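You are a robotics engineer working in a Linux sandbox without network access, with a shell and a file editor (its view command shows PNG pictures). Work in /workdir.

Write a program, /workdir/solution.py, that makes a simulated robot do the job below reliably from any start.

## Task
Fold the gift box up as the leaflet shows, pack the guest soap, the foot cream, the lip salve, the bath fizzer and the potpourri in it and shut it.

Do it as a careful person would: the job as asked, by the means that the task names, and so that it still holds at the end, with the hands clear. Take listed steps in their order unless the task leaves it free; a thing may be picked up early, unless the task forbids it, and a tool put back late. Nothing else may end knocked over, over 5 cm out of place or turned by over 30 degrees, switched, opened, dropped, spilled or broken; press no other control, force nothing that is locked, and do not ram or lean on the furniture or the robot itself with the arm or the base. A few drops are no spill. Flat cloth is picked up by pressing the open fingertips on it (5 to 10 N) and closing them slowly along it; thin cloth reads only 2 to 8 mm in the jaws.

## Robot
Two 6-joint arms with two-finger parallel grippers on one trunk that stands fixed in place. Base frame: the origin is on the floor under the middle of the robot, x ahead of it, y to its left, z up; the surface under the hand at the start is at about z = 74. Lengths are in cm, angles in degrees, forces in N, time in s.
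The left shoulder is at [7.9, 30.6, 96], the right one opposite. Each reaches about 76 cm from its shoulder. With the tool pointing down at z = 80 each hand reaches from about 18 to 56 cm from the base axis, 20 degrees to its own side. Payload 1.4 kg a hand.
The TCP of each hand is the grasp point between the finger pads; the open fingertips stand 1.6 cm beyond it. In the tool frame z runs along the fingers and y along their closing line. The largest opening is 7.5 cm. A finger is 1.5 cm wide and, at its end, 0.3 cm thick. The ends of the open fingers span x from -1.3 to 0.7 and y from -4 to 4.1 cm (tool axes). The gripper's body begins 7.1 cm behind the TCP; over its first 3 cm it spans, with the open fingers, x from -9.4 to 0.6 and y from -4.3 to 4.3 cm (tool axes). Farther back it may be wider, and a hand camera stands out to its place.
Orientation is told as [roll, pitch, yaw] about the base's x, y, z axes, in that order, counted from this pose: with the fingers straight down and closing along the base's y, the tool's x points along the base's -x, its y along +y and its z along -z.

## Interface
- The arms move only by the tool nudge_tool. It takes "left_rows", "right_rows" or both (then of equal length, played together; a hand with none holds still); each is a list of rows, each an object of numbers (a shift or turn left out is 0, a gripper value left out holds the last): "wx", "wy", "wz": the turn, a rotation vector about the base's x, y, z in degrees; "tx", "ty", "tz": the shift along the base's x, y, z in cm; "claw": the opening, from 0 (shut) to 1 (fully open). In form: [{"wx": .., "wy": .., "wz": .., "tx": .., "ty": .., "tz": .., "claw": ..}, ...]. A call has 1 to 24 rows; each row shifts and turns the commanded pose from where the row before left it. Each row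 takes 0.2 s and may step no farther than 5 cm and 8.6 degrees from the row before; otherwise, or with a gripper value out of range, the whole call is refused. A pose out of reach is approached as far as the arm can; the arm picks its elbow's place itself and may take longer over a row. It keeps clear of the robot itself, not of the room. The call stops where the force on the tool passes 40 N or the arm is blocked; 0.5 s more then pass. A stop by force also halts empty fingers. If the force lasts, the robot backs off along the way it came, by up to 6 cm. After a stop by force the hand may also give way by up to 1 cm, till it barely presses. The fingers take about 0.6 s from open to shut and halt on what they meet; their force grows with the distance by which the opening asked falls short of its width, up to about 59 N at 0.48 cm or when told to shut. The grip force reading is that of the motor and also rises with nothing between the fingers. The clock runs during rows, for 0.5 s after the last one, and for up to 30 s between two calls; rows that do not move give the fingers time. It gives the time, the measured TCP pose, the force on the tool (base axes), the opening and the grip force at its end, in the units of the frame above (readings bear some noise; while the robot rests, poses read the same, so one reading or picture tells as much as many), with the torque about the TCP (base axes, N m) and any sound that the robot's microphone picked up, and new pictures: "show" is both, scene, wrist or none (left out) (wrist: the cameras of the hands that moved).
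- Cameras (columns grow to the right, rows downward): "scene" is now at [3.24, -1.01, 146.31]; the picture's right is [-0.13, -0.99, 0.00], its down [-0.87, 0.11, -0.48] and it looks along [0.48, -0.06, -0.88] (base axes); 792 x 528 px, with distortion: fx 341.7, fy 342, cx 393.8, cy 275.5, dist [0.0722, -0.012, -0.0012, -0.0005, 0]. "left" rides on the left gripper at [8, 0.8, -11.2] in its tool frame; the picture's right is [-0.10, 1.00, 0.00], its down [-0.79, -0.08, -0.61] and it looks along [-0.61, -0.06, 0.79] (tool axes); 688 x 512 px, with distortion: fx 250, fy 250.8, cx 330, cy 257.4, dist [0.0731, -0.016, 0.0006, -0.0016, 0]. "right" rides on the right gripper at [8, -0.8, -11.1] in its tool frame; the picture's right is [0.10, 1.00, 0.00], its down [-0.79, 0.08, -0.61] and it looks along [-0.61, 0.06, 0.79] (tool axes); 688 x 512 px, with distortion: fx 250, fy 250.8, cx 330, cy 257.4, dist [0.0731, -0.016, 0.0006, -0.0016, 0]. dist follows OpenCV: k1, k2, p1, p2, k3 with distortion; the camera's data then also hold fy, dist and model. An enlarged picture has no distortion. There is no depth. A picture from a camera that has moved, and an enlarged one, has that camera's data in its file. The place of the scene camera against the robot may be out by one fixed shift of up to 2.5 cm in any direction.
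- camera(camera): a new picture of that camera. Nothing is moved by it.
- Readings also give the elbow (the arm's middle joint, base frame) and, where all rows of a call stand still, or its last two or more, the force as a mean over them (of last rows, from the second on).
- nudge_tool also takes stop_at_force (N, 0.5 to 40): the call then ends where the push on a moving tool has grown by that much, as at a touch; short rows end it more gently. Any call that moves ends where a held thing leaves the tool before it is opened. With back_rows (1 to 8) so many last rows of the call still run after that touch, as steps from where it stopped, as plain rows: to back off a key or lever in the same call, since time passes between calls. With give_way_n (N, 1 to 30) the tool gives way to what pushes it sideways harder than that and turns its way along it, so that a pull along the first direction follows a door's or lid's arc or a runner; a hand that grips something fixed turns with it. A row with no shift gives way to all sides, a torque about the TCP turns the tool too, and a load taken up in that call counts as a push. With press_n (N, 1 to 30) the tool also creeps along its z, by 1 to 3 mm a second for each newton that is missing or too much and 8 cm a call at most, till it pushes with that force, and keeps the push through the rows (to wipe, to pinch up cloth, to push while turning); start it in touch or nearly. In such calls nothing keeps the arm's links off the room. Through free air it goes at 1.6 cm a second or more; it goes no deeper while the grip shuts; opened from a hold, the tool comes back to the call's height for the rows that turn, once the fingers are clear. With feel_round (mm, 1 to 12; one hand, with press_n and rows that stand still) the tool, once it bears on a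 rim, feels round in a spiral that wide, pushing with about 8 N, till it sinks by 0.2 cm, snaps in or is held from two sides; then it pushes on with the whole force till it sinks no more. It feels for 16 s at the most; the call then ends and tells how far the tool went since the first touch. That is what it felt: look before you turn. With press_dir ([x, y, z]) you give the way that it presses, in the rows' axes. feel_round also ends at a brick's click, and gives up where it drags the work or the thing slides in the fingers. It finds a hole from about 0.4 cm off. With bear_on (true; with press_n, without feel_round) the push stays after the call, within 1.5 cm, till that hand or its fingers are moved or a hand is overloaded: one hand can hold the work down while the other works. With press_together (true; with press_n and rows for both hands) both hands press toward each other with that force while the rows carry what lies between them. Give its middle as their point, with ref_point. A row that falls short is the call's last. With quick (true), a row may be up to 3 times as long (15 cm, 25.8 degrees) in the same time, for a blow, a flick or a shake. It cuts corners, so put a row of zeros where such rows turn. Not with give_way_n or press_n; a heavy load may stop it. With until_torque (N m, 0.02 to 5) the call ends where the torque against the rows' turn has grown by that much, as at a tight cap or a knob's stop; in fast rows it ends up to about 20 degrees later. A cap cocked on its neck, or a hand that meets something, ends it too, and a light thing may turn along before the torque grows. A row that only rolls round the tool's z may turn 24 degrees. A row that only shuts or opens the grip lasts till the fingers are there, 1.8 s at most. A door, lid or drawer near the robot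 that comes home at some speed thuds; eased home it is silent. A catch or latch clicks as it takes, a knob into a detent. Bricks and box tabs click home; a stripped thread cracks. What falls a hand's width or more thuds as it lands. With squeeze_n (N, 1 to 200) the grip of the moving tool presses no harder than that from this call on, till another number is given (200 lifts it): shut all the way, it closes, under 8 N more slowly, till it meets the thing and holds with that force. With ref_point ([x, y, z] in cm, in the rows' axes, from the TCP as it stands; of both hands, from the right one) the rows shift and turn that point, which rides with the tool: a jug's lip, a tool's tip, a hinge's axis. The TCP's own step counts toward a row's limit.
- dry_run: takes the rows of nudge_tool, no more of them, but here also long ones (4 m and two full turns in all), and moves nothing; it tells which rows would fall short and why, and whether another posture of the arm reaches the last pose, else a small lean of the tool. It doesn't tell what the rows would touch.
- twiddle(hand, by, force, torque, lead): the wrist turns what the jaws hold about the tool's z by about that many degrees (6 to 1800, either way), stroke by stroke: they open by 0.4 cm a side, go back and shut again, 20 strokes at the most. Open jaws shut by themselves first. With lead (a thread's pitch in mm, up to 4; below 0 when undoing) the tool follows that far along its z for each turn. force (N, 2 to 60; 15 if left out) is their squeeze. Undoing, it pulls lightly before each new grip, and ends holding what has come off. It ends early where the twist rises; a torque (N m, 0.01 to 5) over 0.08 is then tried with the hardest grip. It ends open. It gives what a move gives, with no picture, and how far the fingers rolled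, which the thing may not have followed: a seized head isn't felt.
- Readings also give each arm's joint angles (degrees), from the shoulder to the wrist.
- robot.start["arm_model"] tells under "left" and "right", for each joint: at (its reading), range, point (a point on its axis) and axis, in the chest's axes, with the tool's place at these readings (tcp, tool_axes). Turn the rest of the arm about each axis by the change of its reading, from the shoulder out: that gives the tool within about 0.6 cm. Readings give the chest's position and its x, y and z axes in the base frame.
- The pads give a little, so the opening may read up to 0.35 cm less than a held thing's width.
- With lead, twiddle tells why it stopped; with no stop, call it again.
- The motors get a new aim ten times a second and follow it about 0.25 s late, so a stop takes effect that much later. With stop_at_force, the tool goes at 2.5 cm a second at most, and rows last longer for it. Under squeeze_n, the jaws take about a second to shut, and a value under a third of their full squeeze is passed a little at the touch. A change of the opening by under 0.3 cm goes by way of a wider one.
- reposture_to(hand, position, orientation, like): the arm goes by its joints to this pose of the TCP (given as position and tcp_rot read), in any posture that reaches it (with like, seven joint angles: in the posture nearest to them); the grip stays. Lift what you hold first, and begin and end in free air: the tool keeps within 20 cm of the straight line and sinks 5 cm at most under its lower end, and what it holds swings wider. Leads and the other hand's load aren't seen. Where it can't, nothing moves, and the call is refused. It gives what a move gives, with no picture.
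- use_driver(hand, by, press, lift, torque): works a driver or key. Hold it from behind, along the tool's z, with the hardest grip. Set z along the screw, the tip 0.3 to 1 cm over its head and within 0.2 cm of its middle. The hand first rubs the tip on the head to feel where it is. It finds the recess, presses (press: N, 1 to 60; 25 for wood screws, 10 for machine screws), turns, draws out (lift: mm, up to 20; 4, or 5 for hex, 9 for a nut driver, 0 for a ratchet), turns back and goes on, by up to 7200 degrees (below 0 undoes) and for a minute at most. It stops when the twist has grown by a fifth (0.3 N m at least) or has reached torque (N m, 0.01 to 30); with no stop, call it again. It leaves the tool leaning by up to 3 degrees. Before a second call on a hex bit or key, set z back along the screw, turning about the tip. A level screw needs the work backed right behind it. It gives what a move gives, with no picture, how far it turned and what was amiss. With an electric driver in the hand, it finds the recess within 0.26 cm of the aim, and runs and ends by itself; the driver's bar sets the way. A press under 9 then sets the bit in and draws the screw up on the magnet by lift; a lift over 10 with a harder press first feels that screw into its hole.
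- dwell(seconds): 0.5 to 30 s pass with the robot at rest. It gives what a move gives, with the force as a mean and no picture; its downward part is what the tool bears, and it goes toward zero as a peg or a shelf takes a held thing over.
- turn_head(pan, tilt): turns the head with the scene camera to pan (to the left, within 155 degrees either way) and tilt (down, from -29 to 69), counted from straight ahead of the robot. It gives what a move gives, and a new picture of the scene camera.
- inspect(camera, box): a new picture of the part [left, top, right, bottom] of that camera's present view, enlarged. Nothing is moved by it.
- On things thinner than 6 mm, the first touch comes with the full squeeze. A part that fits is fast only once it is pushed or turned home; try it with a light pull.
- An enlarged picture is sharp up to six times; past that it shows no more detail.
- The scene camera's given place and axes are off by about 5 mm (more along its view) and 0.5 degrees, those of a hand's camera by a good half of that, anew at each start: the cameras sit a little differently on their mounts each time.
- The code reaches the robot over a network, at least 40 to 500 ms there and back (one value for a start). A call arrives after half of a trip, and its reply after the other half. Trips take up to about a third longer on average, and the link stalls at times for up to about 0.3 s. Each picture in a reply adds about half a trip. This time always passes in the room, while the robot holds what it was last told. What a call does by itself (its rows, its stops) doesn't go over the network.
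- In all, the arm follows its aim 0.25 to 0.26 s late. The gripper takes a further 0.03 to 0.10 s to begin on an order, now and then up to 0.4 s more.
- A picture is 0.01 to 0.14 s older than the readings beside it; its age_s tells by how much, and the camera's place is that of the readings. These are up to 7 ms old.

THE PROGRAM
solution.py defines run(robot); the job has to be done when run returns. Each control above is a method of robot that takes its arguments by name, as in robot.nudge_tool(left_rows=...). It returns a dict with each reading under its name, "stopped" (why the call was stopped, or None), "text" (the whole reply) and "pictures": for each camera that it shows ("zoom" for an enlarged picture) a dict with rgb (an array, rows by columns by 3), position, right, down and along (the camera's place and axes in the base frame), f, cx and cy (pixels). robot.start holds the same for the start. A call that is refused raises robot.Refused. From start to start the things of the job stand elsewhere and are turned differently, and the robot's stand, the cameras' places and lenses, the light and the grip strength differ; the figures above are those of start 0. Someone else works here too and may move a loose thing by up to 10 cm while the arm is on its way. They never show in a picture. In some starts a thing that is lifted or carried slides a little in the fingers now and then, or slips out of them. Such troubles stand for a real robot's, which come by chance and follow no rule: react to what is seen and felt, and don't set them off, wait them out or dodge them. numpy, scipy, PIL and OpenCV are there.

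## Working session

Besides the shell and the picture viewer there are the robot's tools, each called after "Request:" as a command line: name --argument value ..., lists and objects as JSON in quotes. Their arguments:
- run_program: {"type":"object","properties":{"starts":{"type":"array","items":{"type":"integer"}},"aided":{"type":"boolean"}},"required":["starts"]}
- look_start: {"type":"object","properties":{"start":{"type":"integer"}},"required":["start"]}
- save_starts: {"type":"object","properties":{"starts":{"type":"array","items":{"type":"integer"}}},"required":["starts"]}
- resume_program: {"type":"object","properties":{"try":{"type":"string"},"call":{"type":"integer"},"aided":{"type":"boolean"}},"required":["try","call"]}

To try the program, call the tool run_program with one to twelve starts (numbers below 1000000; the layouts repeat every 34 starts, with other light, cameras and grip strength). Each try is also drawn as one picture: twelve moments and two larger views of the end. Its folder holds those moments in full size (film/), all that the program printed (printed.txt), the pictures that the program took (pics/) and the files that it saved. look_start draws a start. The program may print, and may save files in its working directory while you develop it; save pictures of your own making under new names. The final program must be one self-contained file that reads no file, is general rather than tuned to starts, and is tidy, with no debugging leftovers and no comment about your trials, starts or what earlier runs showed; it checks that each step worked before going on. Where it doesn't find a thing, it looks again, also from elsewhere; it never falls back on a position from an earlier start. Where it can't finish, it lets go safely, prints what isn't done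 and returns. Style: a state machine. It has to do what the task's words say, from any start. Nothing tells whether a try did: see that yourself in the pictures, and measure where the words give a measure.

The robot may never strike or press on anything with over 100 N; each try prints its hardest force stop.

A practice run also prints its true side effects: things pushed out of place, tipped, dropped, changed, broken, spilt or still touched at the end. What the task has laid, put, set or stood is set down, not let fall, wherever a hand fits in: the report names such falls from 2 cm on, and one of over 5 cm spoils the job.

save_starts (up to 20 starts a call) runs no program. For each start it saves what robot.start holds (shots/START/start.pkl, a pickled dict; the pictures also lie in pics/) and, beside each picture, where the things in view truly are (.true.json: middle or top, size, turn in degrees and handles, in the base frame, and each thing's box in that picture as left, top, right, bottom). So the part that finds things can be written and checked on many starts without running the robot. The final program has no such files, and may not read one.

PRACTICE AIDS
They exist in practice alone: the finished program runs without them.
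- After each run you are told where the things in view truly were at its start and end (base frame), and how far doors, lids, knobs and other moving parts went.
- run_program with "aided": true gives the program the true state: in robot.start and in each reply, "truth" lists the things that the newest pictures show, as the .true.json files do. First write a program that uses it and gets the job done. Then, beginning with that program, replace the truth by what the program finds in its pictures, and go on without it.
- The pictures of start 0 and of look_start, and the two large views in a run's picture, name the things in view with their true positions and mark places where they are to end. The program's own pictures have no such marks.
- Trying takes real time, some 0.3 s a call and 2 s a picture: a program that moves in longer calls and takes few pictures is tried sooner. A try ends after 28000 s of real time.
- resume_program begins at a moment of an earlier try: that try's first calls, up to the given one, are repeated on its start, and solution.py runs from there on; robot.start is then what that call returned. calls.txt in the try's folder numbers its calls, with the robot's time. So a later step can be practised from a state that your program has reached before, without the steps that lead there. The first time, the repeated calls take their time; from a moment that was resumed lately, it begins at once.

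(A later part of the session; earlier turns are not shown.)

```bash
cd /workdir && cat packing.py && cat dev.py mk.sh lg.sh sec.sh ed.py
```

```text
from bench import *


# ---------------------------------------------------------------- the things to pack

GRIP_HEIGHT = .35


class Grip:
    """A way to hold an item: the fingers lean toward the heading, and the jaws close across it."""

    def __init__(self, item, across, lean):
        self.item, self.across, self.lean = item, across, lean
        self.width = item.size[1 if across % 180 == 0 else 0]
        self.rise = UP * (GRIP_HEIGHT + .9 * sind(lean))

    def axes(self, heading):
        way = between(X, Y, heading)
        return tool_axes(between(-UP, way, self.lean), -way)

    def hand_room(self, spots, heading, opening, obstacles):
        """For each spot, how far the nearest obstacle is from the fingers and the camera."""
        points = (obstacles - (spots + self.rise)[:, None]) @ self.axes(heading)
        x, y, height = points[..., 0], abs(points[..., 1]), -points[..., 2]
        fingers = np.maximum.reduce([-height, x - .95, (-1 - .9 * height - x) * .74,
                                     y - np.minimum(opening / 2 + .3 + .025 * height ** 2, 4.8)])
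        return np.minimum(fingers, np.linalg.norm(points - CAMERA, axis=-1) - 2.8).min(1)

    def item_room(self, spots, heading, obstacles):
        """For each spot, how far the nearest obstacle is from the item."""
        points = ((obstacles - spots[:, None]) @ turn(UP * (heading - self.across)))[..., :2]
        if self.item.round:
            return np.linalg.norm(points, axis=-1).min(1) - self.width / 2
        return (abs(points) - self.item.size[:2] / 2).max(-1).min(1)


class Packing(Bench):
    """Finds, picks up and sets down the five items."""

    def seek(self, item):
        """Look for an item where it was, then with the arms out of the way and the head turned."""
        if item.centre is not None and self.spot_in(item, self.eyes.close(item.centre[None], 65), item.centre):
            return
        self.park()
        if not any(self.spot_in(item, self.eyes.wide(pan)) for pan in (0, 25, -25)):
            raise Trouble(f'the {item.name} is not to be seen')

    def spot_in(self, item, picture, near=None):
        found = item.find(picture, TABLE, near)
        if found and self.over_base(item.centre):
            item.find(picture, TABLE + CARD, near)
        return found

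    def over_base(self, point):
        return abs(self.box.local(point)[:2]).max() < HALF_WIDTH

    def is_packed(self, item):
        rim = self.box.local(item.rim())
        return abs(rim[:, 0]).max() < 7.6 and -7.3 < rim[:, 1].min() and rim[:, 1].max() < 8

    def obstacles(self, item):
        """Points on the other items and on those parts of the card that stand up."""
        card = self.box.at(Shape(self.angles).surface())
        others = [other.centre + (other.rim() - other.centre) * share + UP * z
                  for other in self.items if other is not item for share, z in ((1, 1), (1, other.size[2]), (.5, other.size[2]))]
        return np.concatenate([card[card[:, 2] > TABLE + 1], *others])

    def plan(self, arm, item, spots, costs, lengthwise, leans, room):
        """The best grip, its heading, and the spot and heading for setting down, or None."""
        obstacles, picks = np.vstack([self.obstacles(item), self.leaflet]), []
        acrosses = [0] if item.round else [0, 180] if item.size[0] > 6.2 else [0, 90, 180, 270]
        for across, lean in itertools.product(acrosses, leans):
            grip = Grip(item, across, lean)
            for skew in range(0, 360, 15) if item.round else (0, -12, 12, -24, 24):
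                heading = item.yaw + across + skew
                straight = between(X, Y, heading) @ arm.outward(item.centre)
                free = grip.hand_room(item.centre[None], heading, grip.width + 1.6, obstacles)[0]
                if straight > -.3 and free > -.4:
                    cost = lean / 60 - straight / 2 - min(free, 1.2) + grip.width / 5 + (0 if item.round else abs(skew) / 15)
                    picks.append((cost, heading, grip))
        settings = {}
        for spare, (_, heading, grip) in itertools.product((1.5, 0), sorted(picks, key=lambda pick: pick[0])):
            if arm.reaches(item.centre + grip.rise, grip.axes(heading), spare):
                if grip not in settings:
                    settings[grip] = self.setting(arm, grip, spots, costs, lengthwise, room, obstacles)
                if settings[grip]:
                    return grip, heading, *settings[grip]
        return None

    def setting(self, arm, grip, spots, costs, lengthwise, room, obstacles):
        """The best spot and heading for setting an item down from this grip, or None."""
        obstacles = obstacles[((obstacles > spots.min(0) - 18) & (obstacles < spots.max(0) + 18)).all(1)]
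        obstacles = np.vstack([obstacles, ZERO])
        headings = np.arange(0, 360, 15) if lengthwise is None else bearing(lengthwise) + grip.across + np.array([0, 180])
        choices = []
        for heading in headings:
            straight = between(X, Y, heading) @ arm.outward(spots.mean(0))
            if straight > (.6 if lengthwise is None else -.2):
                free = np.minimum(grip.item_room(spots, heading, obstacles[obstacles[:, 2] < TABLE + 9]),
                                  grip.hand_room(spots, heading, grip.width + .6, obstacles))
                choices += [(cost - min(gap, room) - straight, heading, spot)
                            for spot, cost, gap in zip(spots, costs, free) if gap > room / 3 - .3]
        for _, heading, spot in sorted(choices, key=lambda choice: choice[0])[:150]:
            if arm.reaches(spot + grip.rise, grip.axes(heading)):
                return spot, heading
        return None

    def transfer(self, arm, grip, heading, spot, last_heading):
        """Pick an item up and set it down. Tells whether it was still where it had been seen."""
        item, seen, yaw = grip.item, grip.item.centre, grip.item.yaw
        obstacles = self.obstacles(item)
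        opening = grip.width + 1.6
        room = grip.hand_room(seen[None], heading, opening, np.vstack([obstacles, self.leaflet]))[0]
        opening = min(OPEN, opening + np.clip(room, -.6, 1.6))
        self.fly(arm, seen + 8 * UP, grip.axes(heading), opening, obstacles)
        if not self.spot_in(item, self.eyes.hand(arm), seen):
            item.centre = None
            return False
        spin = 0 if item.round else (item.yaw - yaw + 45) % 90 - 45
        if np.linalg.norm(item.centre - seen) > 2 or abs(spin) > 12:
            return False
        tip, R = item.centre + grip.rise, grip.axes(heading + spin)
        self.move({arm: [Aim(tip + 6 * UP, R), Aim(tip + 2.5 * UP)]})
        self.move({arm: [Aim(tip), STAY, Aim(width=0)] + 5 * [STAY]}, step=.7, squeeze_n=20)
        self.check_grip(arm, grip.width - .7, grip.width + 1, item.name)
        try:
            self.move({arm: [Aim(tip + 2 * UP)]}, step=1)
            self.set_down(arm, grip, spot, last_heading, obstacles)
        except Trouble:
            if arm.holds and arm.opening > grip.width - .7:
                self.set_down(arm, grip, seen, heading, obstacles)
            raise
        return True

    def set_down(self, arm, grip, spot, heading, obstacles):
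        """Bring the held item to the spot, making up for where it sits in the jaws, and let go once it stands."""
        item, tip, R = grip.item, spot + grip.rise, grip.axes(heading)
        self.fly(arm, tip + UP * (7 if self.over_base(spot) else 2), R, 0, obstacles)
        slide = ZERO
        if grip.lean <= 25 and item.find(self.eyes.hand(arm), arm.seen_tip[2] - grip.rise[2], arm.seen_tip):
            way = between(X, Y, heading)
            slide = way * np.clip((item.centre - arm.seen_tip) @ way, -2, 2)
        tip = tip - slide
        self.move({arm: [Aim(arm.tip - slide), Aim(tip + 1.5 * UP)]}, step=1.2)
        self.move({arm: [Aim(tip), Aim(force=-2 * UP), STAY, Aim(force=ZERO)]}, step=.4)
        arm.holds = False
        self.move({arm: [Aim(width=arm.opening + 1.1), STAY, STAY, STAY, Aim(tip + 3 * UP)]}, step=1)
        item.centre, item.yaw = spot, heading - grip.across
        self.rise(arm, 9)

    def fly(self, arm, tip, R, width, obstacles):
        """Travel to a pose in front of the leaflet, and no higher than it takes to clear what lies on the way."""
        def drawn_in(point):
            way = arm.outward(point)
            return point - way * max(0, point[0] - CLEAR_AHEAD) / way[0]

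        def raised(point):
            return np.r_[point[:2], max(level, point[2])]

        poses = [arm.chain.forward(q)[:2] for q in np.linspace(arm.q, arm.chain.posture(tip, R)[0], 14)[1:-1]]
        poses += [(drawn_in(at), turned) for at, turned in poses]
        level = max(obstacles[np.linalg.norm((obstacles - at - turned @ part)[:, :2], axis=1) < 6.5, 2].max(initial=TABLE)
                    - (turned @ part)[2] + below for at, turned in poses for part, below in ((ZERO, 2.8), (CAMERA, 4)))
        if np.linalg.norm(raised(drawn_in(arm.tip)) - arm.tip) > .1:
            self.move({arm: [Aim(raised(arm.tip)), Aim(raised(drawn_in(arm.tip)))]}, step=2.5)
        self.travel({arm: Aim(raised(drawn_in(tip)), R, width)})
        if np.linalg.norm(arm.tip - tip) > .1:
            self.move({arm: [Aim(raised(tip)), Aim(tip)]}, step=2.5)

    def set_aside(self, arm, item, spots):
        """Move an item to the nearest free one of these spots on the table."""
        costs = np.linalg.norm(spots - item.centre, axis=1) / 15
        plan = len(spots) and self.plan(arm, item, spots, costs, None, (0, 10, 20, 25, 30, 35, 40, 44, 48), 3.5)
        if not plan:
            raise Trouble(f'no way to move the {item.name}')
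        return self.transfer(arm, *plan)

    def plan_packing(self, item):
        spots = grid(np.arange(-6, 6.1, .5), np.arange(-6, 6.1, .5), 0) + item.spot % .5
        half = item.size[:2] / 2 if item.lengthwise is not Y else item.size[1::-1] / 2
        spots = spots[(abs(spots[:, :2] - [0, .3]) + half < 6.95).all(1)]
        lengthwise = None if item.round else self.box.axes @ item.lengthwise
        off = np.linalg.norm(spots - item.spot, axis=1)
        plans = (self.plan(self.fore, item, self.box.at(spots[off < reach]), .6 * off[off < reach], lengthwise, (10, 15, 20, 25), .8)
                 for reach in (.8, 1.6, 15))
        return next(filter(None, plans), None)
# practice-only harness: logging + state pickles
import re,os,sys,pickle,time,builtins,traceback
import numpy as np
from job import *
import motion,sight,bench,packing,job as jobmod
np.set_printoptions(suppress=True,precision=1,linewidth=250)
AB={'near side':'Ns','far side':'Fs','near front ear':'Nfe','far front ear':'Ffe','near back ear':'Nbe','far back ear':'Fbe','front':'fw','top':'top','inner':'in','back':'bw','lid':'lid','near wing':'Nw','far wing':'Fw','flap':'flap'}
START=int(os.getcwd().split('start')[-1].split('_')[0]) if 'start' in os.getcwd() else 0
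class G: troubles=0;meas={};margin=False;f=None;job=None;T={};now={};n=0;t=0;zoom=();last={};hand=1
def log(*a):
    if G.f is None: G.f=open('log.txt','w')
    if G.meas: builtins.print('MEAS',*G.meas.values(),file=G.f);G.meas={}
    builtins.print(' '.join(' '.join(map(str,a)).split()).replace('[ ','[').replace(' ]',']'),file=G.f,flush=True)
def upd(r):
    G.now={}
    for t in r.get('truth',[]):
        if t['name']=='gift box': G.hand=1 if abs(t['yaw'])<90 else -1
    for t in r.get('truth',[]):
        k=t['name'].replace('gift box ','').replace('lid wing','wing').replace('lid flap','flap').replace('wall top','top').replace(' wall','')
        a,b=('near','far')[::G.hand];G.now[k.replace('left',a).replace('right',b)]=t
    if 'lid' in G.now and 'gift box' in G.now and 'back' not in G.now and 'pivot' in G.now['lid']:
        t=G.now['gift box'];p=turn(-UP*t['yaw'])@(np.array(G.now['lid']['pivot'])-t['centre']);G.now['back']={'now':np.degrees(np.arctan2(p[2],p[1]-9.17))}
    G.T.update(G.now)
def tbox():
    t=G.T.get('gift box')
    return t and Frame(*t['centre'][:2],(t['yaw']+90)%180-90,G.hand)
def changes():
    o=''
    if 'gift box' in G.now:
        t=G.now['gift box'];s=f'{tbox().place}'+(f't{t["tilt"]}' if t['tilt'] else '')
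        if s!=G.last.get('box'): o+=' box'+s;G.last['box']=s
    for k,v in AB.items():
        if k in G.now and 'now' in G.now[k] and abs(G.now[k]['now']-G.last.get(k,0))>1.5: G.last[k]=G.now[k]['now'];o+=f' {v}={G.last[k]:.0f}'
    for i in G.job.items:
        if i.name in G.now:
            t=G.now[i.name];c=np.array(t['centre'])
            if np.linalg.norm(c-G.last.setdefault(i.name,c))>.25: G.last[i.name]=c;o+=f' {i.name[-5:]}{c}{t["yaw"]:.0f}'+(f't{t["tilt"]}' if t.get('tilt') else '')
    return o
class Proxy:
    def __init__(s,robot): s.r=robot;s.start=robot.start;s.Refused=robot.Refused
    def __getattr__(s,name):
        def call(**k):
            try: r=getattr(s.r,name)(**k)
            except s.Refused as e: log('REFUSED',name,str(e)[:200]);raise
            finally: G.n+=1
            upd(r);G.t=r.get('time',G.t)
            if name not in('nudge_tool','dwell'): return r
            f=sys._getframe(1)
            while f.f_code.co_filename.endswith(('motion.py','dev.py')): f=f.f_back
            tag=f.f_code.co_name;j=G.job;o=f'[{G.n}] {tag}:{f.f_lineno}';box=j.box or Frame(0,0,0,1)
            if tag in('park','stand_back','calibrate','fly','transfer'): box=Frame(0,0,0,1)
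            tip=None
            for a in j.body.arms:
                a.read(r)
                if a.name+'_rows' in k:
                    at,R=a.chain.forward(a.q)[:2];tip=a.seen_tip;o+=f' {a.name[0]}{box.local(a.seen_tip)}'
                    if len(k[a.name+'_rows'])<24:
                        o+=f' e{(a.seen_tip-a.tip)@box.axes}';e=turn_of(a.seen_R@a.R.T)@box.axes
                        if abs(e).max()>2.5: o+=f' r{np.round(e).astype(int)}'
                        if np.linalg.norm(turn_of(R@a.R.T))>1 or np.linalg.norm(at-a.tip)>.1: o+=f' MISS{np.round(a.q).astype(int)}'
                    o+=f' F{np.round(np.array(r[a.name+"_force"])@box.axes).astype(int)} w{a.opening:.2f}'
            ex={k:v for k,v in r.items() if not k.startswith(('left_','right_','chest','head','left joints','right joints','stops so')) and k not in('text','time','truth','pictures') and v}
            c=changes();L,R=j.body.arms
            if G.margin and tip is not None and np.linalg.norm(L.seen_tip-R.seen_tip)<32:
                a=L if 'left_rows' in k else R;d=s.dry_run(**{a.name+'_rows':[dict(ty=-a.side*.5)]*8})
                m=re.search(r'ows? (\d+)[^.]*other arm',d['text']);c=(f' GAP{(int(m[1])-1)/2}' if m else '')+c
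            if c or ex or 'MISS' in o or tag not in('park','stand_back','calibrate','fly','rise','hand','press'): log(o+c,'!!'+str(list(ex.values()))[:200] if ex else '')
            if tag in G.zoom and j.eyes.ahead:
                if tip is not None: G.tip=tip
                u,v=j.eyes.ahead.pixel(G.tip);w=G.zoom[tag];u=np.clip(u,w/2,792-w/2);v=np.clip(v,w/3,528-w/3)
                s.inspect(camera='scene',box=[int(u-w/2),int(v-w/3),int(u+w/2),int(v+w/3)])
            return r
        return call
def wrap(cls,name,after):
    old=getattr(cls,name)
    def new(s,*a,**k):
        t=time.process_time();r=old(s,*a,**k);G.cpu=time.process_time()-t;after(s,r,*a);return r
    setattr(cls,name,new)
wrap(Picture,'fit',lambda s,r,*a:setattr(G,'share',r[1]))
wrap(Bench,'look',lambda s,r,*a:log(f'[{G.n}] LOOK',s.box.place,'err',tbox() and s.box.place-tbox().place,f'share {G.share:.2f}',changes()))
def _meas(s,r,hs):
    for h in hs: t=G.T.get(h,{}).get('now',np.nan);G.meas[h]=f'{AB[h]}:{s.angles[h]}/{t:.0f}'+('' if h in G.now else '?')
wrap(Bench,'measure',_meas);wrap(Job,'measure_front',lambda s,r:_meas(s,r,('front','top','inner')))
wrap(Eyes,'find_fingertips',lambda s,r,arm:log(' tips',r,np.round(arm.camera_shift,2).tolist()))
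def _cal(s,r,views):
    m=np.array([np.r_[s.chain.forward(q)[0]-t,turn_of(s.chain.forward(q)[1]@R.T)] for q,t,R in views] or [np.zeros(6)])
    log(' CAL',s.name,r,len(views),'rms',np.round(m.std(0),2).tolist(),'shift',views and s.chain.forward(views[0][0])[0]-s.told.forward(views[0][0])[0])
wrap(Arm,'calibrate',_cal)
def _find(s,r,p,*a):
    t=G.T.get(s.name);cam='scene' if p.eye[2]>130 else 'hand'
    if r and t: log(f'[{G.n}] FIND',s.name[-5:],cam,s.centre[:2],'err',(s.centre-t['centre'])[:2],'' if s.round else round((s.yaw-t['yaw']+90)%180-90))
    else: log(f'[{G.n}] FIND',s.name[-5:],cam,r and s.centre)
wrap(Item,'find',_find)
wrap(Packing,'plan',lambda s,r,arm,item,*a:log(' PLAN',item.name,arm.name,r and f'across {r[0].across} lean {r[0].lean} head {r[1]:.0f} -> {r[2][:2]} box{s.box.local(r[2])[:2]} {r[3]:.0f}',f'cpu {G.cpu:.1f}'))
jobmod.print=lambda *a:(log('PRINT',*a),builtins.print(*a),setattr(G,'troubles',G.troubles+1))
Arm.holds=False
Job.FRESH=lambda:dict(squared=set())
class P(pickle.Pickler):
    def persistent_id(s,o): return 'robot' if isinstance(o,Proxy) else None
def go(robot,stop=None,resume=None,zoom={},state=None,limit=2400,margin=False,troubles=99):
    proxy=Proxy(robot);upd(robot.start);G.zoom=zoom;G.margin=margin
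    if resume:
        import glob
        class U(pickle.Unpickler):
            def persistent_load(s,i): return proxy
        run,name=resume[START] if isinstance(resume,dict) else resume
        f=glob.glob(f'/workdir/runs/{run}_start{START}/state_*{name}.pkl')[0];G.job=j=U(open(f,'rb')).load();G.n=int(f.split('state_')[1][:3])
        j.state=state or j.state;j.tries={};j.__dict__={**Job.FRESH(),**j.__dict__}
        if not hasattr(j,'leaflet'): j.leaflet=Picture(pickle.load(open(f'/workdir/runs/047_start{START}/out.pkl','rb'))['scene']['pictures']['scene'],*j.eyes.correction).leaflet()
    else: G.job=j=Job(proxy)
    t0=None
    try:
        while j.state!=stop:
            t0=G.t if not t0 else t0
            if G.t-t0>limit or G.troubles>=troubles: break
            log(f'=== {j.state} call {G.n} t {G.t:.0f}'+(f' edge {j.edge}' if j.state=='calibrate' else ''))
            j.picture=None;j.body.reply={}
            if j.eyes.ahead is not None and j.state!='calibrate': a=j.eyes.ahead;a.red=a.blue=a.pink=None;a.light=np.zeros(a.light.shape,bool)
            P(open(f'state_{G.n:03d}_{j.state}{j.tries.get(j.state,0)}.pkl','wb')).dump(j)
            if not j.advance(): break
    except Exception: log(traceback.format_exc()[-900:]);j.let_go()
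    log(f'=== END {j.state} call {G.n} t {G.t:.0f}',' '.join(f'{v}={G.T[k]["now"]:.0f}' for k,v in AB.items() if 'now' in G.T.get(k,{})))
    if j.state==stop: j.picture=None;j.body.reply={};P(open(f'state_{G.n:03d}_{j.state}0.pkl','wb')).dump(j)
# mk.sh "args of dev.go"
printf "import sys; sys.path.insert(0,'/workdir')\nimport dev\ndef run(robot): dev.go(robot,$1)\n" > /workdir/solution.py
# lg.sh RUN regex [cols] [tail]
for d in /workdir/runs/$1*; do echo "== $(basename $d)"; grep -E "${2:-.}" $d/log.txt | cut -c1-${3:-170} | tail -n ${4:-60}; done
# sec.sh RUN_startN from_state to_state regex cols
sed -n "/=== $2/,/=== $3/p" /workdir/runs/$1/log.txt | grep -E "${4:-.}" | sed -E 's/ F\[[^]]*\]//g' | cut -c1-${5:-170}
def ed(f,*pairs):
    s=open(f).read()
    for a,b in zip(pairs[::2],pairs[1::2]):
        assert s.count(a)==1,(f,s.count(a),a[:70])
        s=s.replace(a,b)
    open(f,'w').write(s)
```

```bash
cd /workdir && for s in 3 7 0; do echo "#### $s"; sed -n '/=== shut/,$p' runs/058_start$s/log.txt | head -24 | cut -c1-230; done
```

```text
#### 3
=== shut call 553 t 992
[555] LOOK [37.8 0.4 1.5] err [0.1 -0.9 -0.5] share 0.93
MEAS bw:35/36 lid:31/31
[556] shut_lid:263 l[-0.4 32.1 11.6] e[-0.4 0.1 -0.3] F[0 -1 1] w7.45 r[0.4 -13.3 7.8] e[0.4 -0.1 -0.1] F[-1 -1 3] w0.00
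[557] shut_lid:264 l[-0. 20. 5.7] e[-0. 0. -0.2] F[2 2 0] w7.45 r[-0.1 -10. 2.7] e[-0.1 -0.1 -0.2] F[-2 0 4] w0.00
[559] shut_lid:265 l[-0.6 7.8 6.4] e[-0.6 -0.2 -0.2] F[0 2 3] w7.45 r[-0. -9.4 3.] e[-0. 0.5 0.1] F[-1 0 1] w0.00 box[37.6 1.1 2.] bw=88 lid=46 cream[34. -4.2 75.3]-179
[561] shut_lid:267 l[-0.5 7. 5.5] e[-0.5 -0.1 -0.5] F[0 1 -1] w7.45 Fbe=90 bw=90 lid=64
[563] shut_lid:268
[564] shut_lid:269 l[-0.5 7.2 5.5] e[-0.5 0.1 -0.5] F[1 0 0] w7.45 r[-0.2 -13.1 6.8] e[-0.2 -0.1 -0.2] F[-6 -4 0] w0.00
[566] shut_lid:270 l[-0.3 6.8 6.4] e[-0.3 -0.3 0.4] F[0 7 1] w7.45 r[-0.3 -7.4 5.8] e[-0.3 -0.8 0.1] F[4 -8 3] w0.00 box[37.6 1.2 1.] Nbe=89 bw=84 lid=66 flap=96
[568] shut_lid:272 l[-0.4 6.5 6.8] e[-0.4 0.2 2.] r[-3 2 0] F[-4 18 23] w7.40 bw=90 flap=103
[570] shut_lid:273 l[-0.5 5.5 4.4] e[-0.5 -0.8 -0.3] F[0 -1 5] w7.47 r[0. -6.4 10.8] e[0. 0.1 -0.1] F[4 1 1] w0.00 box[37.3 -0.1 0.] bw=87 lid=91 flap=88 ourri[41.3 3.7 75.3]-1 izzer[32.5 3.9 75.3]39 soap[41.9 -3.8 75.3]91 cream[3
[572] shut_lid:274 r[-1.6 -7.6 4.9] e[-1.6 -1. -0.5] r[-2 3 0] F[-1 -3 12] w0.00 box[37.3 0. 0.] lid=95 flap=85
[574] shut_lid:275
[575] shut_lid:276 l[-0.1 10.5 15.1] e[-0.1 -0.1 -0.3] F[-1 0 -2] w7.45
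[577] shut_lid:277 r[-0. -6.5 13.9] e[-0. 0.1 -0.1] F[2 0 -3] w0.00 box[37.5 0.2 1.] ourri[41.5 3.9 75.3]-1 izzer[32.7 4.1 75.3]39 soap[42.1 -3.5 75.3]91 cream[33.8 -5. 75.3]180 salve[36.4 -0.4 75.1]-52
=== shut call 578 t 1038
[580] LOOK [37.7 -0.7 0.5] err [0.2 -0.9 -0.5] share 0.83
MEAS bw:86/88? lid:92/94?
=== END done call 580 t 1042 Ns=90 Fs=89 Nfe=90 Ffe=90 Nbe=90 Fbe=89 fw=90 top=81 in=98 bw=88 lid=94 Nw=88 Fw=82 flap=85
#### 7
=== shut call 587 t 1087
[589] LOOK [36.7 -0.2 -3.] err [0.1 0.2 -0.] share 0.90
MEAS bw:32/35 lid:34/29
[590] shut_lid:263 l[-0. -13.5 7.8] e[-0. -0.4 -0.1] F[0 0 4] w0.00 r[-0.3 32. 11.9] e[-0.3 -0. -0.] F[0 0 3] w7.46
[591] shut_lid:264 l[-0.1 -10.3 2.7] e[-0.1 -0.3 -0.2] F[2 0 1] w0.00 r[-0.3 19.9 5.9] e[-0.3 -0.1 -0.] F[-1 3 3] w7.46
[593] shut_lid:265 l[-0.4 -9.7 2.9] e[-0.4 0.3 -0.] F[-1 0 2] w0.00 r[-0.5 7.8 6.5] e[-0.5 -0.2 -0.1] F[-3 4 2] w7.46 box[36.6 -0.3 -3.] Fbe=89 bw=88 lid=46 cream[33.6 5. 75.3]-180
[595] shut_lid:267 r[-0.4 7. 5.7] e[-0.4 -0.1 -0.3] F[0 3 -1] w7.46 bw=90 lid=63
[597] shut_lid:268
[598] shut_lid:269 l[-0. -13.4 7.] e[-0. -0.4 0.] F[-6 -4 -1] w0.00 r[-0.4 7.1 5.6] e[-0.4 -0. -0.4] F[0 0 0] w7.47
[600] shut_lid:270 l[-0.5 -7.3 5.7] e[-0.5 -0.8 0.] F[1 -8 4] w0.00 r[-0.1 6.7 6.5] e[-0.1 -0.4 0.5] F[-2 7 1] w7.46 box[36.6 -0.5 -2.] bw=84 lid=66 flap=97
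[602] shut_lid:272 r[-0.2 6.4 6.6] e[-0.2 0.1 1.8] F[-4 18 22] w7.41 box[36.6 -0.4 -2.] bw=89 flap=100
[604] shut_lid:273 l[0. -6.9 10.8] e[0. -0.3 -0.2] F[3 2 0] w0.00 r[-0.4 5.6 4.8] e[-0.4 -0.7 0.] F[1 0 6] w7.48 box[36.4 0.6 -2.] bw=87 lid=89 flap=90 ourri[39.7 -4.1 75.3]178 izzer[31.2 -3.4 75.3]21 soap[41. 4.7 75.3]90 cream[33
[606] shut_lid:274 l[-1.2 -7.7 5.] e[-1.2 -1.1 -0.4] r[2 -3 0] F[0 -2 11] w0.00 lid=95 flap=85
[608] shut_lid:275 box[36.4 0.5 -2.]
[609] shut_lid:276 r[-0.1 10.6 15.4] e[-0.1 -0.1 0.] F[-1 0 -3] w7.46
[611] shut_lid:277 l[-0. -6.8 13.8] e[-0. -0.2 -0.1] F[0 0 -4] w0.00
=== shut call 612 t 1134
[614] LOOK [36.6 0.8 -1.8] err [0.2 0.3 0.2] share 0.82
MEAS bw:86/88? lid:92/94?
=== END done call 614 t 1137 Ns=90 Fs=89 Nfe=90 Ffe=90 Nbe=90 Fbe=90 fw=90 top=81 in=98 bw=88 lid=94 Nw=88 Fw=83 flap=85
#### 0
=== shut call 553 t 989
[555] LOOK [36.9 1.1 0.7] err [-0.6 -0.8 0.7] share 0.89
MEAS bw:31/33 lid:34/31
[556] shut_lid:263 l[-0.4 32.2 11.7] e[-0.4 0.2 -0.1] F[-5 -3 1] w7.51 r[-0.3 -13.2 7.8] e[-0.3 -0.1 -0.1] F[2 -1 1] w0.00
[557] shut_lid:264 l[-0.2 20.2 5.9] e[-0.2 0.2 0.] F[-1 1 2] w7.51 r[-0.4 -10.1 2.6] e[-0.4 -0.2 -0.3] F[-3 -1 2] w0.00
[559] shut_lid:265 l[-0.7 7.9 6.7] e[-0.7 -0.1 0.1] F[-2 5 4] w7.48 r[-0.2 -9.6 2.8] e[-0.2 0.4 -0.1] F[-5 -2 2] w0.00 box[37.5 1.5 1.] bw=83 lid=47 ourri[41.3 5.7 75.3]-179 izzer[32.6 4.8 75.3]-45 soap[42.1 -2.3 75.3]91 cream[34.
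[561] shut_lid:267 l[-0. 7.4 7.1] e[-0. 0.3 1.1] F[-2 9 5] w7.51 box[38. 0.5 0.] bw=85 ourri[41.9 4.6 75.3]180 izzer[33.1 3.7 75.3]-45 soap[42.6 -3.5 75.3]91 cream[34.4 -4.8 75.3]177 salve[36.7 -0.5 75.1]-110
[563] shut_lid:268 bw=87 lid=44
[564] shut_lid:269 l[-0.1 6.7 7.1] e[-0.1 -0.4 1.1] F[-2 2 5] w7.51 r[-0.1 -13.1 6.8] e[-0.1 -0.1 -0.2] F[-6 -3 0] w0.00 box[38. 0. 0.] ourri[41.8 4.1 75.3]-180 izzer[33. 3.2 75.3]-45 soap[42.5 -4. 75.3]91 cream[34.4 -5.3 75.3]178
[566] shut_lid:270 l[-0.1 5.9 8.] e[-0.1 -1.2 2.] r[-5 -2 -2] F[-1 8 4] w7.48 r[0.8 -4.5 6.4] e[0.8 2. 0.8] r[5 -1 0] F[2 -3 2] w0.00 box[38.6 -1.4 6.] bw=90 lid=25 ourri[42.1 3.2 75.3]-174 izzer[33.4 1.4 75.3]-39 soap[43.6 -4.9 7
[568] shut_lid:272 l[-2.4 6. 3.1] e[-2.4 -0.3 -1.7] r[0 3 -2] F[-4 4 1] w7.51 box[39.5 -8.4 11.] bw=54 lid=38 Fw=76 flap=58 ourri[42.5 -3.1 75.3]-170 izzer[34.1 -5.8 75.3]-34 soap[44.7 -11.1 75.3]102 cream[36.9 -14.1 75.3]-172 sal
[570] shut_lid:273 l[-2.4 7.2 2.7] e[-2.4 0.9 -2.1] r[3 4 -1] F[-2 0 0] w7.51 r[0.1 -6.5 11.1] e[0.1 0.1 0.1] F[3 1 2] w0.00 bw=51
[572] shut_lid:274 r[-2.3 -8.5 2.8] e[-2.3 -1.9 -2.6] r[-5 5 -1] F[0 0 2] w0.00
[574] shut_lid:275
[575] shut_lid:276 l[-0.5 10.8 15.1] e[-0.5 0.1 -0.3] F[-4 0 -3] w7.51 bw=47 lid=36
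[577] shut_lid:277 r[-0.1 -6.4 13.8] e[-0.1 0.2 -0.2] F[-5 -2 -3] w0.00
=== shut call 578 t 1035
[580] LOOK [37.7 -2.2 11.3] err [-1.8 6.2 0.3] share 0.44
MEAS bw:72/47? lid:24/36?
[581] shut_lid:263 l[-0.4 32.2 11.8] e[-0.4 0.2 -0.1] F[0 0 2] w7.51 r[-0.3 -13.3 7.8] e[-0.3 -0.1 -0.2] F[0 -1 4] w0.00
[582] shut_lid:264 l[-0.2 20.2 5.8] e[-0.2 0.2 -0.1] F[0 1 2] w7.51 r[0.1 -10. 3.3] e[0.1 -0.1 0.4] F[0 -1 2] w0.00
[584] shut_lid:265 l[-0.4 7.4 7.] e[-0.4 -0.6 0.4] F[-2 3 3] w7.51 r[-0.3 -9.2 3.3] e[-0.3 0.8 0.4] F[-3 0 1] w0.00 bw=53 lid=39
[586] shut_lid:267 l[-0.7 7. 5.7] e[-0.7 -0.1 -0.3] F[1 2 -2] w7.51 bw=58 lid=46
[588] shut_lid:268
```

```bash
cd /workdir && cat mock.py | cut -c1-220
```

```text
# offline kinematic smoke test: python3 mock.py starts...   (no vision, no physics)
import sys,pickle,json,glob,time
from job import *
import job as J
np.set_printoptions(suppress=True,precision=1,linewidth=250)
EDGE={0:23,1:20,2:23.5,3:27.5,4:27.75,5:19.75,6:32.5,7:20,8:22.75,9:23.5,10:26,11:23,12:28,13:28,14:28,15:33,16:23,17:23,18:22,19:31}
class Robot:
    class Refused(Exception): pass
    start=pickle.load(open('/workdir/shots/1/start.pkl','rb'))
def caller():
    f=sys._getframe(2)
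    while f.f_code.co_filename.endswith(('motion.py','mock.py')): f=f.f_back
    return f
SEEN=set()
class M: rows=0;notes={};gaps={};lim=6
def send(s,rows,o):
    M.rows+=max(map(len,rows.values()))+4
    for steps in zip(*rows.values()):
        for a,st in zip(rows,steps): a.row(*st)
    for a in rows:
        a.seen_q=a.q;a.seen_tip,a.seen_R=a.chain.forward(a.q)[:2];f=caller();n=f.f_code.co_name
        a.opening=float(a.width) if a.width>0 else f.f_locals['grip'].width if 'grip' in f.f_locals else (f.f_locals['low']+f.f_locals['high'])/2 if n=='grip' else .85 if n=='pinch_front' else .2
    s.heard='click, click'
row=Arm.row;inv=Chain.inverse
def inverse(s,tip,R,q):
    r=inv(s,tip,R,q)
    if sys._getframe(1).f_code.co_name=='move':
        at,T=s.forward(r[0])[:2];k=caller().f_code.co_name+':'+str(caller().f_lineno);e=np.linalg.norm(turn_of(T@R.T))
        if e>3 and not k.startswith(('rise','release')): M.notes[k+' deg']=max(M.notes.get(k+' deg',0),round(e))
    return r
def spheres(a,q):
    at,T,_,p=a.chain.forward(q);L=lambda u,v,r,n:[np.r_[x,r] for x in np.linspace(u,v,n)];t=lambda *v:at+T@v
    o=L(p[2],p[3],5.5,8)+L(p[3],t(-4.1,0,-18.2),5,3)+L(p[4],p[4],4,1)+L(t(-4.1,0,-18.2),t(-4.1,0,-12),3.8,3)
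    for y in(-2.7,2.7): o+=L(t(-7.6,y,-10.2),t(-.6,y,-10.2),2,3)
    o+=L(t(0,0,0),t(-4,0,-7),1.5,4)+L(t(0,0,-13),t(*CAMERA),1.2,3)+L(t(*CAMERA),t(*CAMERA),2.8,1)
    return np.array(o)
NAME=['fore']*8+['j4']*3+['j5']+['j6']*3+['body']*6+['fing']*4+['cam']*4
def row2(s,q,w,F):
    o=[a for a in M.job.body.arms if a is not s][0];A,B=spheres(s,q),spheres(o,o.q)
    D=np.linalg.norm(A[:,None,:3]-B[:,:3],axis=2)-A[:,3:]-B[:,3];i,j=np.unravel_index(D.argmin(),D.shape);k=M.job.state[:6]+'.'+caller().f_code.co_name+s.name[0]
    if D.min()<M.gaps.get(k,(M.lim,))[0]: M.gaps[k]=(round(float(D.min()),1),NAME[i]+'-'+NAME[j],caller().f_lineno)
    if len(M.job.leaflet):
        D=cdist(A[:,:3],M.job.leaflet).min(1)-A[:,3];k='LEAF'+k
        if D.min()<M.gaps.get(k,(5,))[0]: M.gaps[k]=(round(float(D.min()),1),NAME[D.argmin()],caller().f_lineno)
    at,T=s.chain.forward(q)[:2];c=at+T@CAMERA;b=at-12*T[:,2];k=caller().f_code.co_name+':'+str(caller().f_lineno)
    if c[0]<18.5 and c[2]<91 or b[0]<22.5 and b[2]<93: M.notes[k+' TRUNK']=(round(c[0]),round(b[0]))
    return row(s,q,w,F)
Body.send=send;Chain.inverse=inverse;Arm.row=row2
def wait(s,t): M.rows+=5*t
Body.wait=wait
class Pic:
    def __getattr__(s,k): return lambda *a,**kw:1.
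Bench.look=lambda s,*a:setattr(s,'picture',Pic());Bench.measure=lambda s,h:0;Job.measure_front=lambda s:0
Packing.seek=lambda s,i:None;Packing.spot_in=lambda s,*a:True;Item.find=lambda s,*a:False;Eyes.hand=lambda s,a:None
roll=Folding.roll_side
def roll2(s,arm,sec,hinge): roll(s,arm,sec,hinge);s.box=s.box.moved([(hinge-HALF_WIDTH*sec.out)[0],0,0])
Folding.roll_side=roll2
plan=Packing.plan
def plan2(s,arm,item,*a):
    t=time.time();r=plan(s,arm,item,*a)
    M.plans.append(f'{item.name[-5:]}{np.round(item.centre[:2]).astype(int)}'+(f'a{r[0].across}l{r[0].lean}h{r[1]%360:.0f}>{s.box.local(r[2])[:2] if s.over_base(r[2]) else np.round(r[2][:2]).astype(int)}h{r[3]%360:.0f}' 
Packing.plan=plan2
def LEAF(n):
    d=pickle.load(open(f'/workdir/runs/047_start{n}/out.pkl','rb'))['scene'] if n<10 else pickle.load(open(f'/workdir/shots/{n}/start.pkl','rb'))
    return Picture(d['pictures']['scene'],np.eye(3),np.array([0,0,-2.1])).leaflet()
def trial(n,verbose=True):
    T={}
    for f in glob.glob(f'/workdir/shots/{n}/pics/*.true.json'):
        d=json.load(open(f))
        for t in (d if isinstance(d,list) else d.get('things',d)): T[t['name']]=t
    j=Job(Robot());b=T['gift box'];j.box=Frame(*b['centre'][:2],(b['yaw']+90)%180-90,1 if abs(b['yaw'])<90 else -1);j.edge=EDGE[n];j.leaflet=LEAF(n)
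    j.aft,j.fore=j.body.arms[::j.box.hand]
    for i in j.items: i.centre=np.r_[T[i.name]['centre'][:2],74];i.yaw=T[i.name]['yaw']
    M.job=j;M.gaps={};j.state='clear';M.rows=0;M.notes={};M.plans=[];j.park()
    while j.advance():
        if not verbose and j.state in('hand_over','pack'): j.state={'pack':'shut'}.get(j.state,'lid')
    new=lambda k,v:(k,v) not in SEEN and not SEEN.add((k,v))
    print(n,j.state,f't={M.rows/5:.0f}',{k:v for k,v in M.notes.items() if new(k,0)},' '.join(f'{k}:{v[2]}={v[0]}{v[1]}' for k,v in M.gaps.items() if new(k,v[0]//1.5)))
    if verbose=='v' or j.state!='done': print('    ',' '.join(' '.join(M.plans).split()).replace('[ ','['))
if __name__=='__main__':
    for n in sys.argv[2:] or range(20): trial(int(n),sys.argv[1].strip('q'))
```

```bash
cd /workdir && grep -rhoE "rows? [0-9][^']*short by[^']*" runs/*/log.txt runs/*/printed.txt | sed -E 's/[0-9]+(\.[0-9]+)?/N/g' | cut -c1-260 | sort | uniq -c | sort -rn | head -12; grep -rhoE "!!\[.*" runs/05[4-9]*/log.txt | sed -E 's/[0-9]+(\.[0-9]+)?/N/g' | cut -c1-200 | sort | uniq -c | sort -rn | head -12
```

```text
     36 row N (row N: the arm would meet the other arm; short by N cm and N degrees)
     11 row N (row N: joint N at its end (N is at the shoulder); short by N cm and N degrees)
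      4 row N (row N: joint N at its end (N is at the shoulder); short by N cm and N degrees; no clear posture reaches the last pose from here)
      1 row N (row N: the arm is stretched; short by N cm and N degrees)
     10 !!["row N (row N: the arm would meet the robot's body; short by N cm and N degrees)"]
      7 !!['click, click']
      5 !!['row N (row N: the arm would meet the other arm; short by N cm and N degrees)']
      3 !!['row N (row N: joint N at its end (N is at the shoulder); short by N cm and N degrees)']
      2 !!['stopped in row N (right hand): the held thing left the tool; the commanded pose is now the measured one', 'the held thing left the tool; the commanded pose is now the measured one']
      1 !!['stopped in row N (right hand): the force on the tool passed its limit at N N (the readings are from after the stop); the commanded pose is now the measured one', 'the force on the tool passed its
      1 !!['stopped in row N (right hand): the force on the tool passed its limit at N N (the readings are from after the stop) (hand on the other arm); the commanded pose is now the measured one', 'the force
      1 !!['row N (row N: the arm is stretched; short by N cm and N degrees)']
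```

```bash
cd /workdir && for s in 0 3 7 8; do grep -B7 -A5 "not in the jaws" runs/058_start$s/log.txt | sed -E 's/ F\[[^]]*\]//g' | cut -c1-170 | head -9; echo; done
```

```text
CAL right True 8 rms [0.06, 0.13, 0.07, 0.17, 0.23, 0.16] shift [-0.4 -0.2 -0.]
=== clear call 44 t 67
[45] FIND ourri scene [27.7 10.7] err [-0.5 -0.7] 0
PLAN potpourri left across 270 lean 0 head 286 -> [30. 48.] box[-34.6 54.1] 30 cpu 0.1
[47] FIND ourri hand [27.5 10.5] err [-0.7 -0.9] 1
[48] transfer:123 l[27.3 10.4 2.9] e[-0.2 -0.1 0.1] w7.45 ourri[31. 15.8 75.]20
[49] transfer:124 l[27.1 10.4 0.1] e[-0.4 -0.1 -0.3] w0.08 ourri[33.4 19.5 75.]23
PRINT clear: the potpourri is not in the jaws
[50] back_off:38 l[-23.5 18.1 0.1] e[-0.3 -0.3 -0.3] w0.08 r[-7.8 -35.9 25.4] e[-0.1 -0.1 0.1] w0.00

CAL right True 8 rms [0.07, 0.1, 0.06, 0.21, 0.23, 0.19] shift [-0.2 -1. 0.]
=== clear call 44 t 70
[45] FIND ourri scene [53.7 28.] err [0.3 -1.1] 0
PLAN potpourri left across 270 lean 0 head 360 -> [49.2 48.] box[-14.2 63.2] 30 cpu 0.2
[48] FIND ourri hand [53.9 28.] err [0.5 -1.1] 2
[49] transfer:123 l[53.9 27.8 3.1] e[0.1 -0.2 0.2] w7.47 ourri[57.2 25.5 75.]101
[50] transfer:124 l[53.8 27.6 0.3] e[-0.1 -0.4 -0.] w0.00 ourri[57.6 26.9 75.]89
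PRINT clear: the potpourri is not in the jaws
[51] back_off:38 l[-3.7 45.1 0.3] e[0. -0.4 -0.] w0.00 r[-11.2 -33.4 25.4] e[-0. -0.1 0.1] w0.00

[341] FIND cream scene [40.1 14.4] err [0.1 0.2] 0
=== hand_over call 341 t 624
[343] FIND salve scene [60.7 -29.9] err [-0.1 0.5]
PLAN lip salve right across 0 lean 20 head 0 -> [32.7 21.5] box[-3. -22.5] 60 cpu 0.4
[346] FIND salve hand [61.4 -29.8] err [0.6 0.6]
[347] transfer:123 r[61.5 -29.9 3.5] e[0.1 -0.1 0.4] w7.36 salve[56. -28.2 74.8]8
[348] transfer:124 r[61.3 -29.9 0.6] e[-0.1 -0.1 -0.] w0.00
PRINT hand_over: the lip salve is not in the jaws
[349] back_off:38 l[-14. -46.3 25.1] e[-0.5 -0.1 0.1] w7.50 r[25.1 29.1 0.6] e[-0.1 0.1 -0.] w0.00

[60] FIND ourri scene [37.2 48.] err [-0.1 -0.3] -2
=== clear call 60 t 99
[61] FIND izzer scene [53.7 27.2] err [0. -0.1]
PLAN bath fizzer left across 0 lean 0 head 0 -> [49.5 48.] box[15.3 63.] 30 cpu 0.1
[64] FIND izzer hand [54.1 26.8] err [0.4 -0.5]
[65] transfer:123 l[54.4 26.8 3.6] e[0.2 -0. 0.8] w7.45 izzer[59.9 28.9 75.]55
[66] transfer:124 l[54.1 26.8 0.5] e[-0. -0. 0.2] w0.00 izzer[63. 29.7 75.]56
PRINT clear: the bath fizzer is not in the jaws
[67] back_off:38 l[19.2 41.7 0.5] e[-0.1 -0. 0.1] w0.00 r[-14.9 -29.3 25.2] e[-0.2 0.1 0.] w0.00
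```

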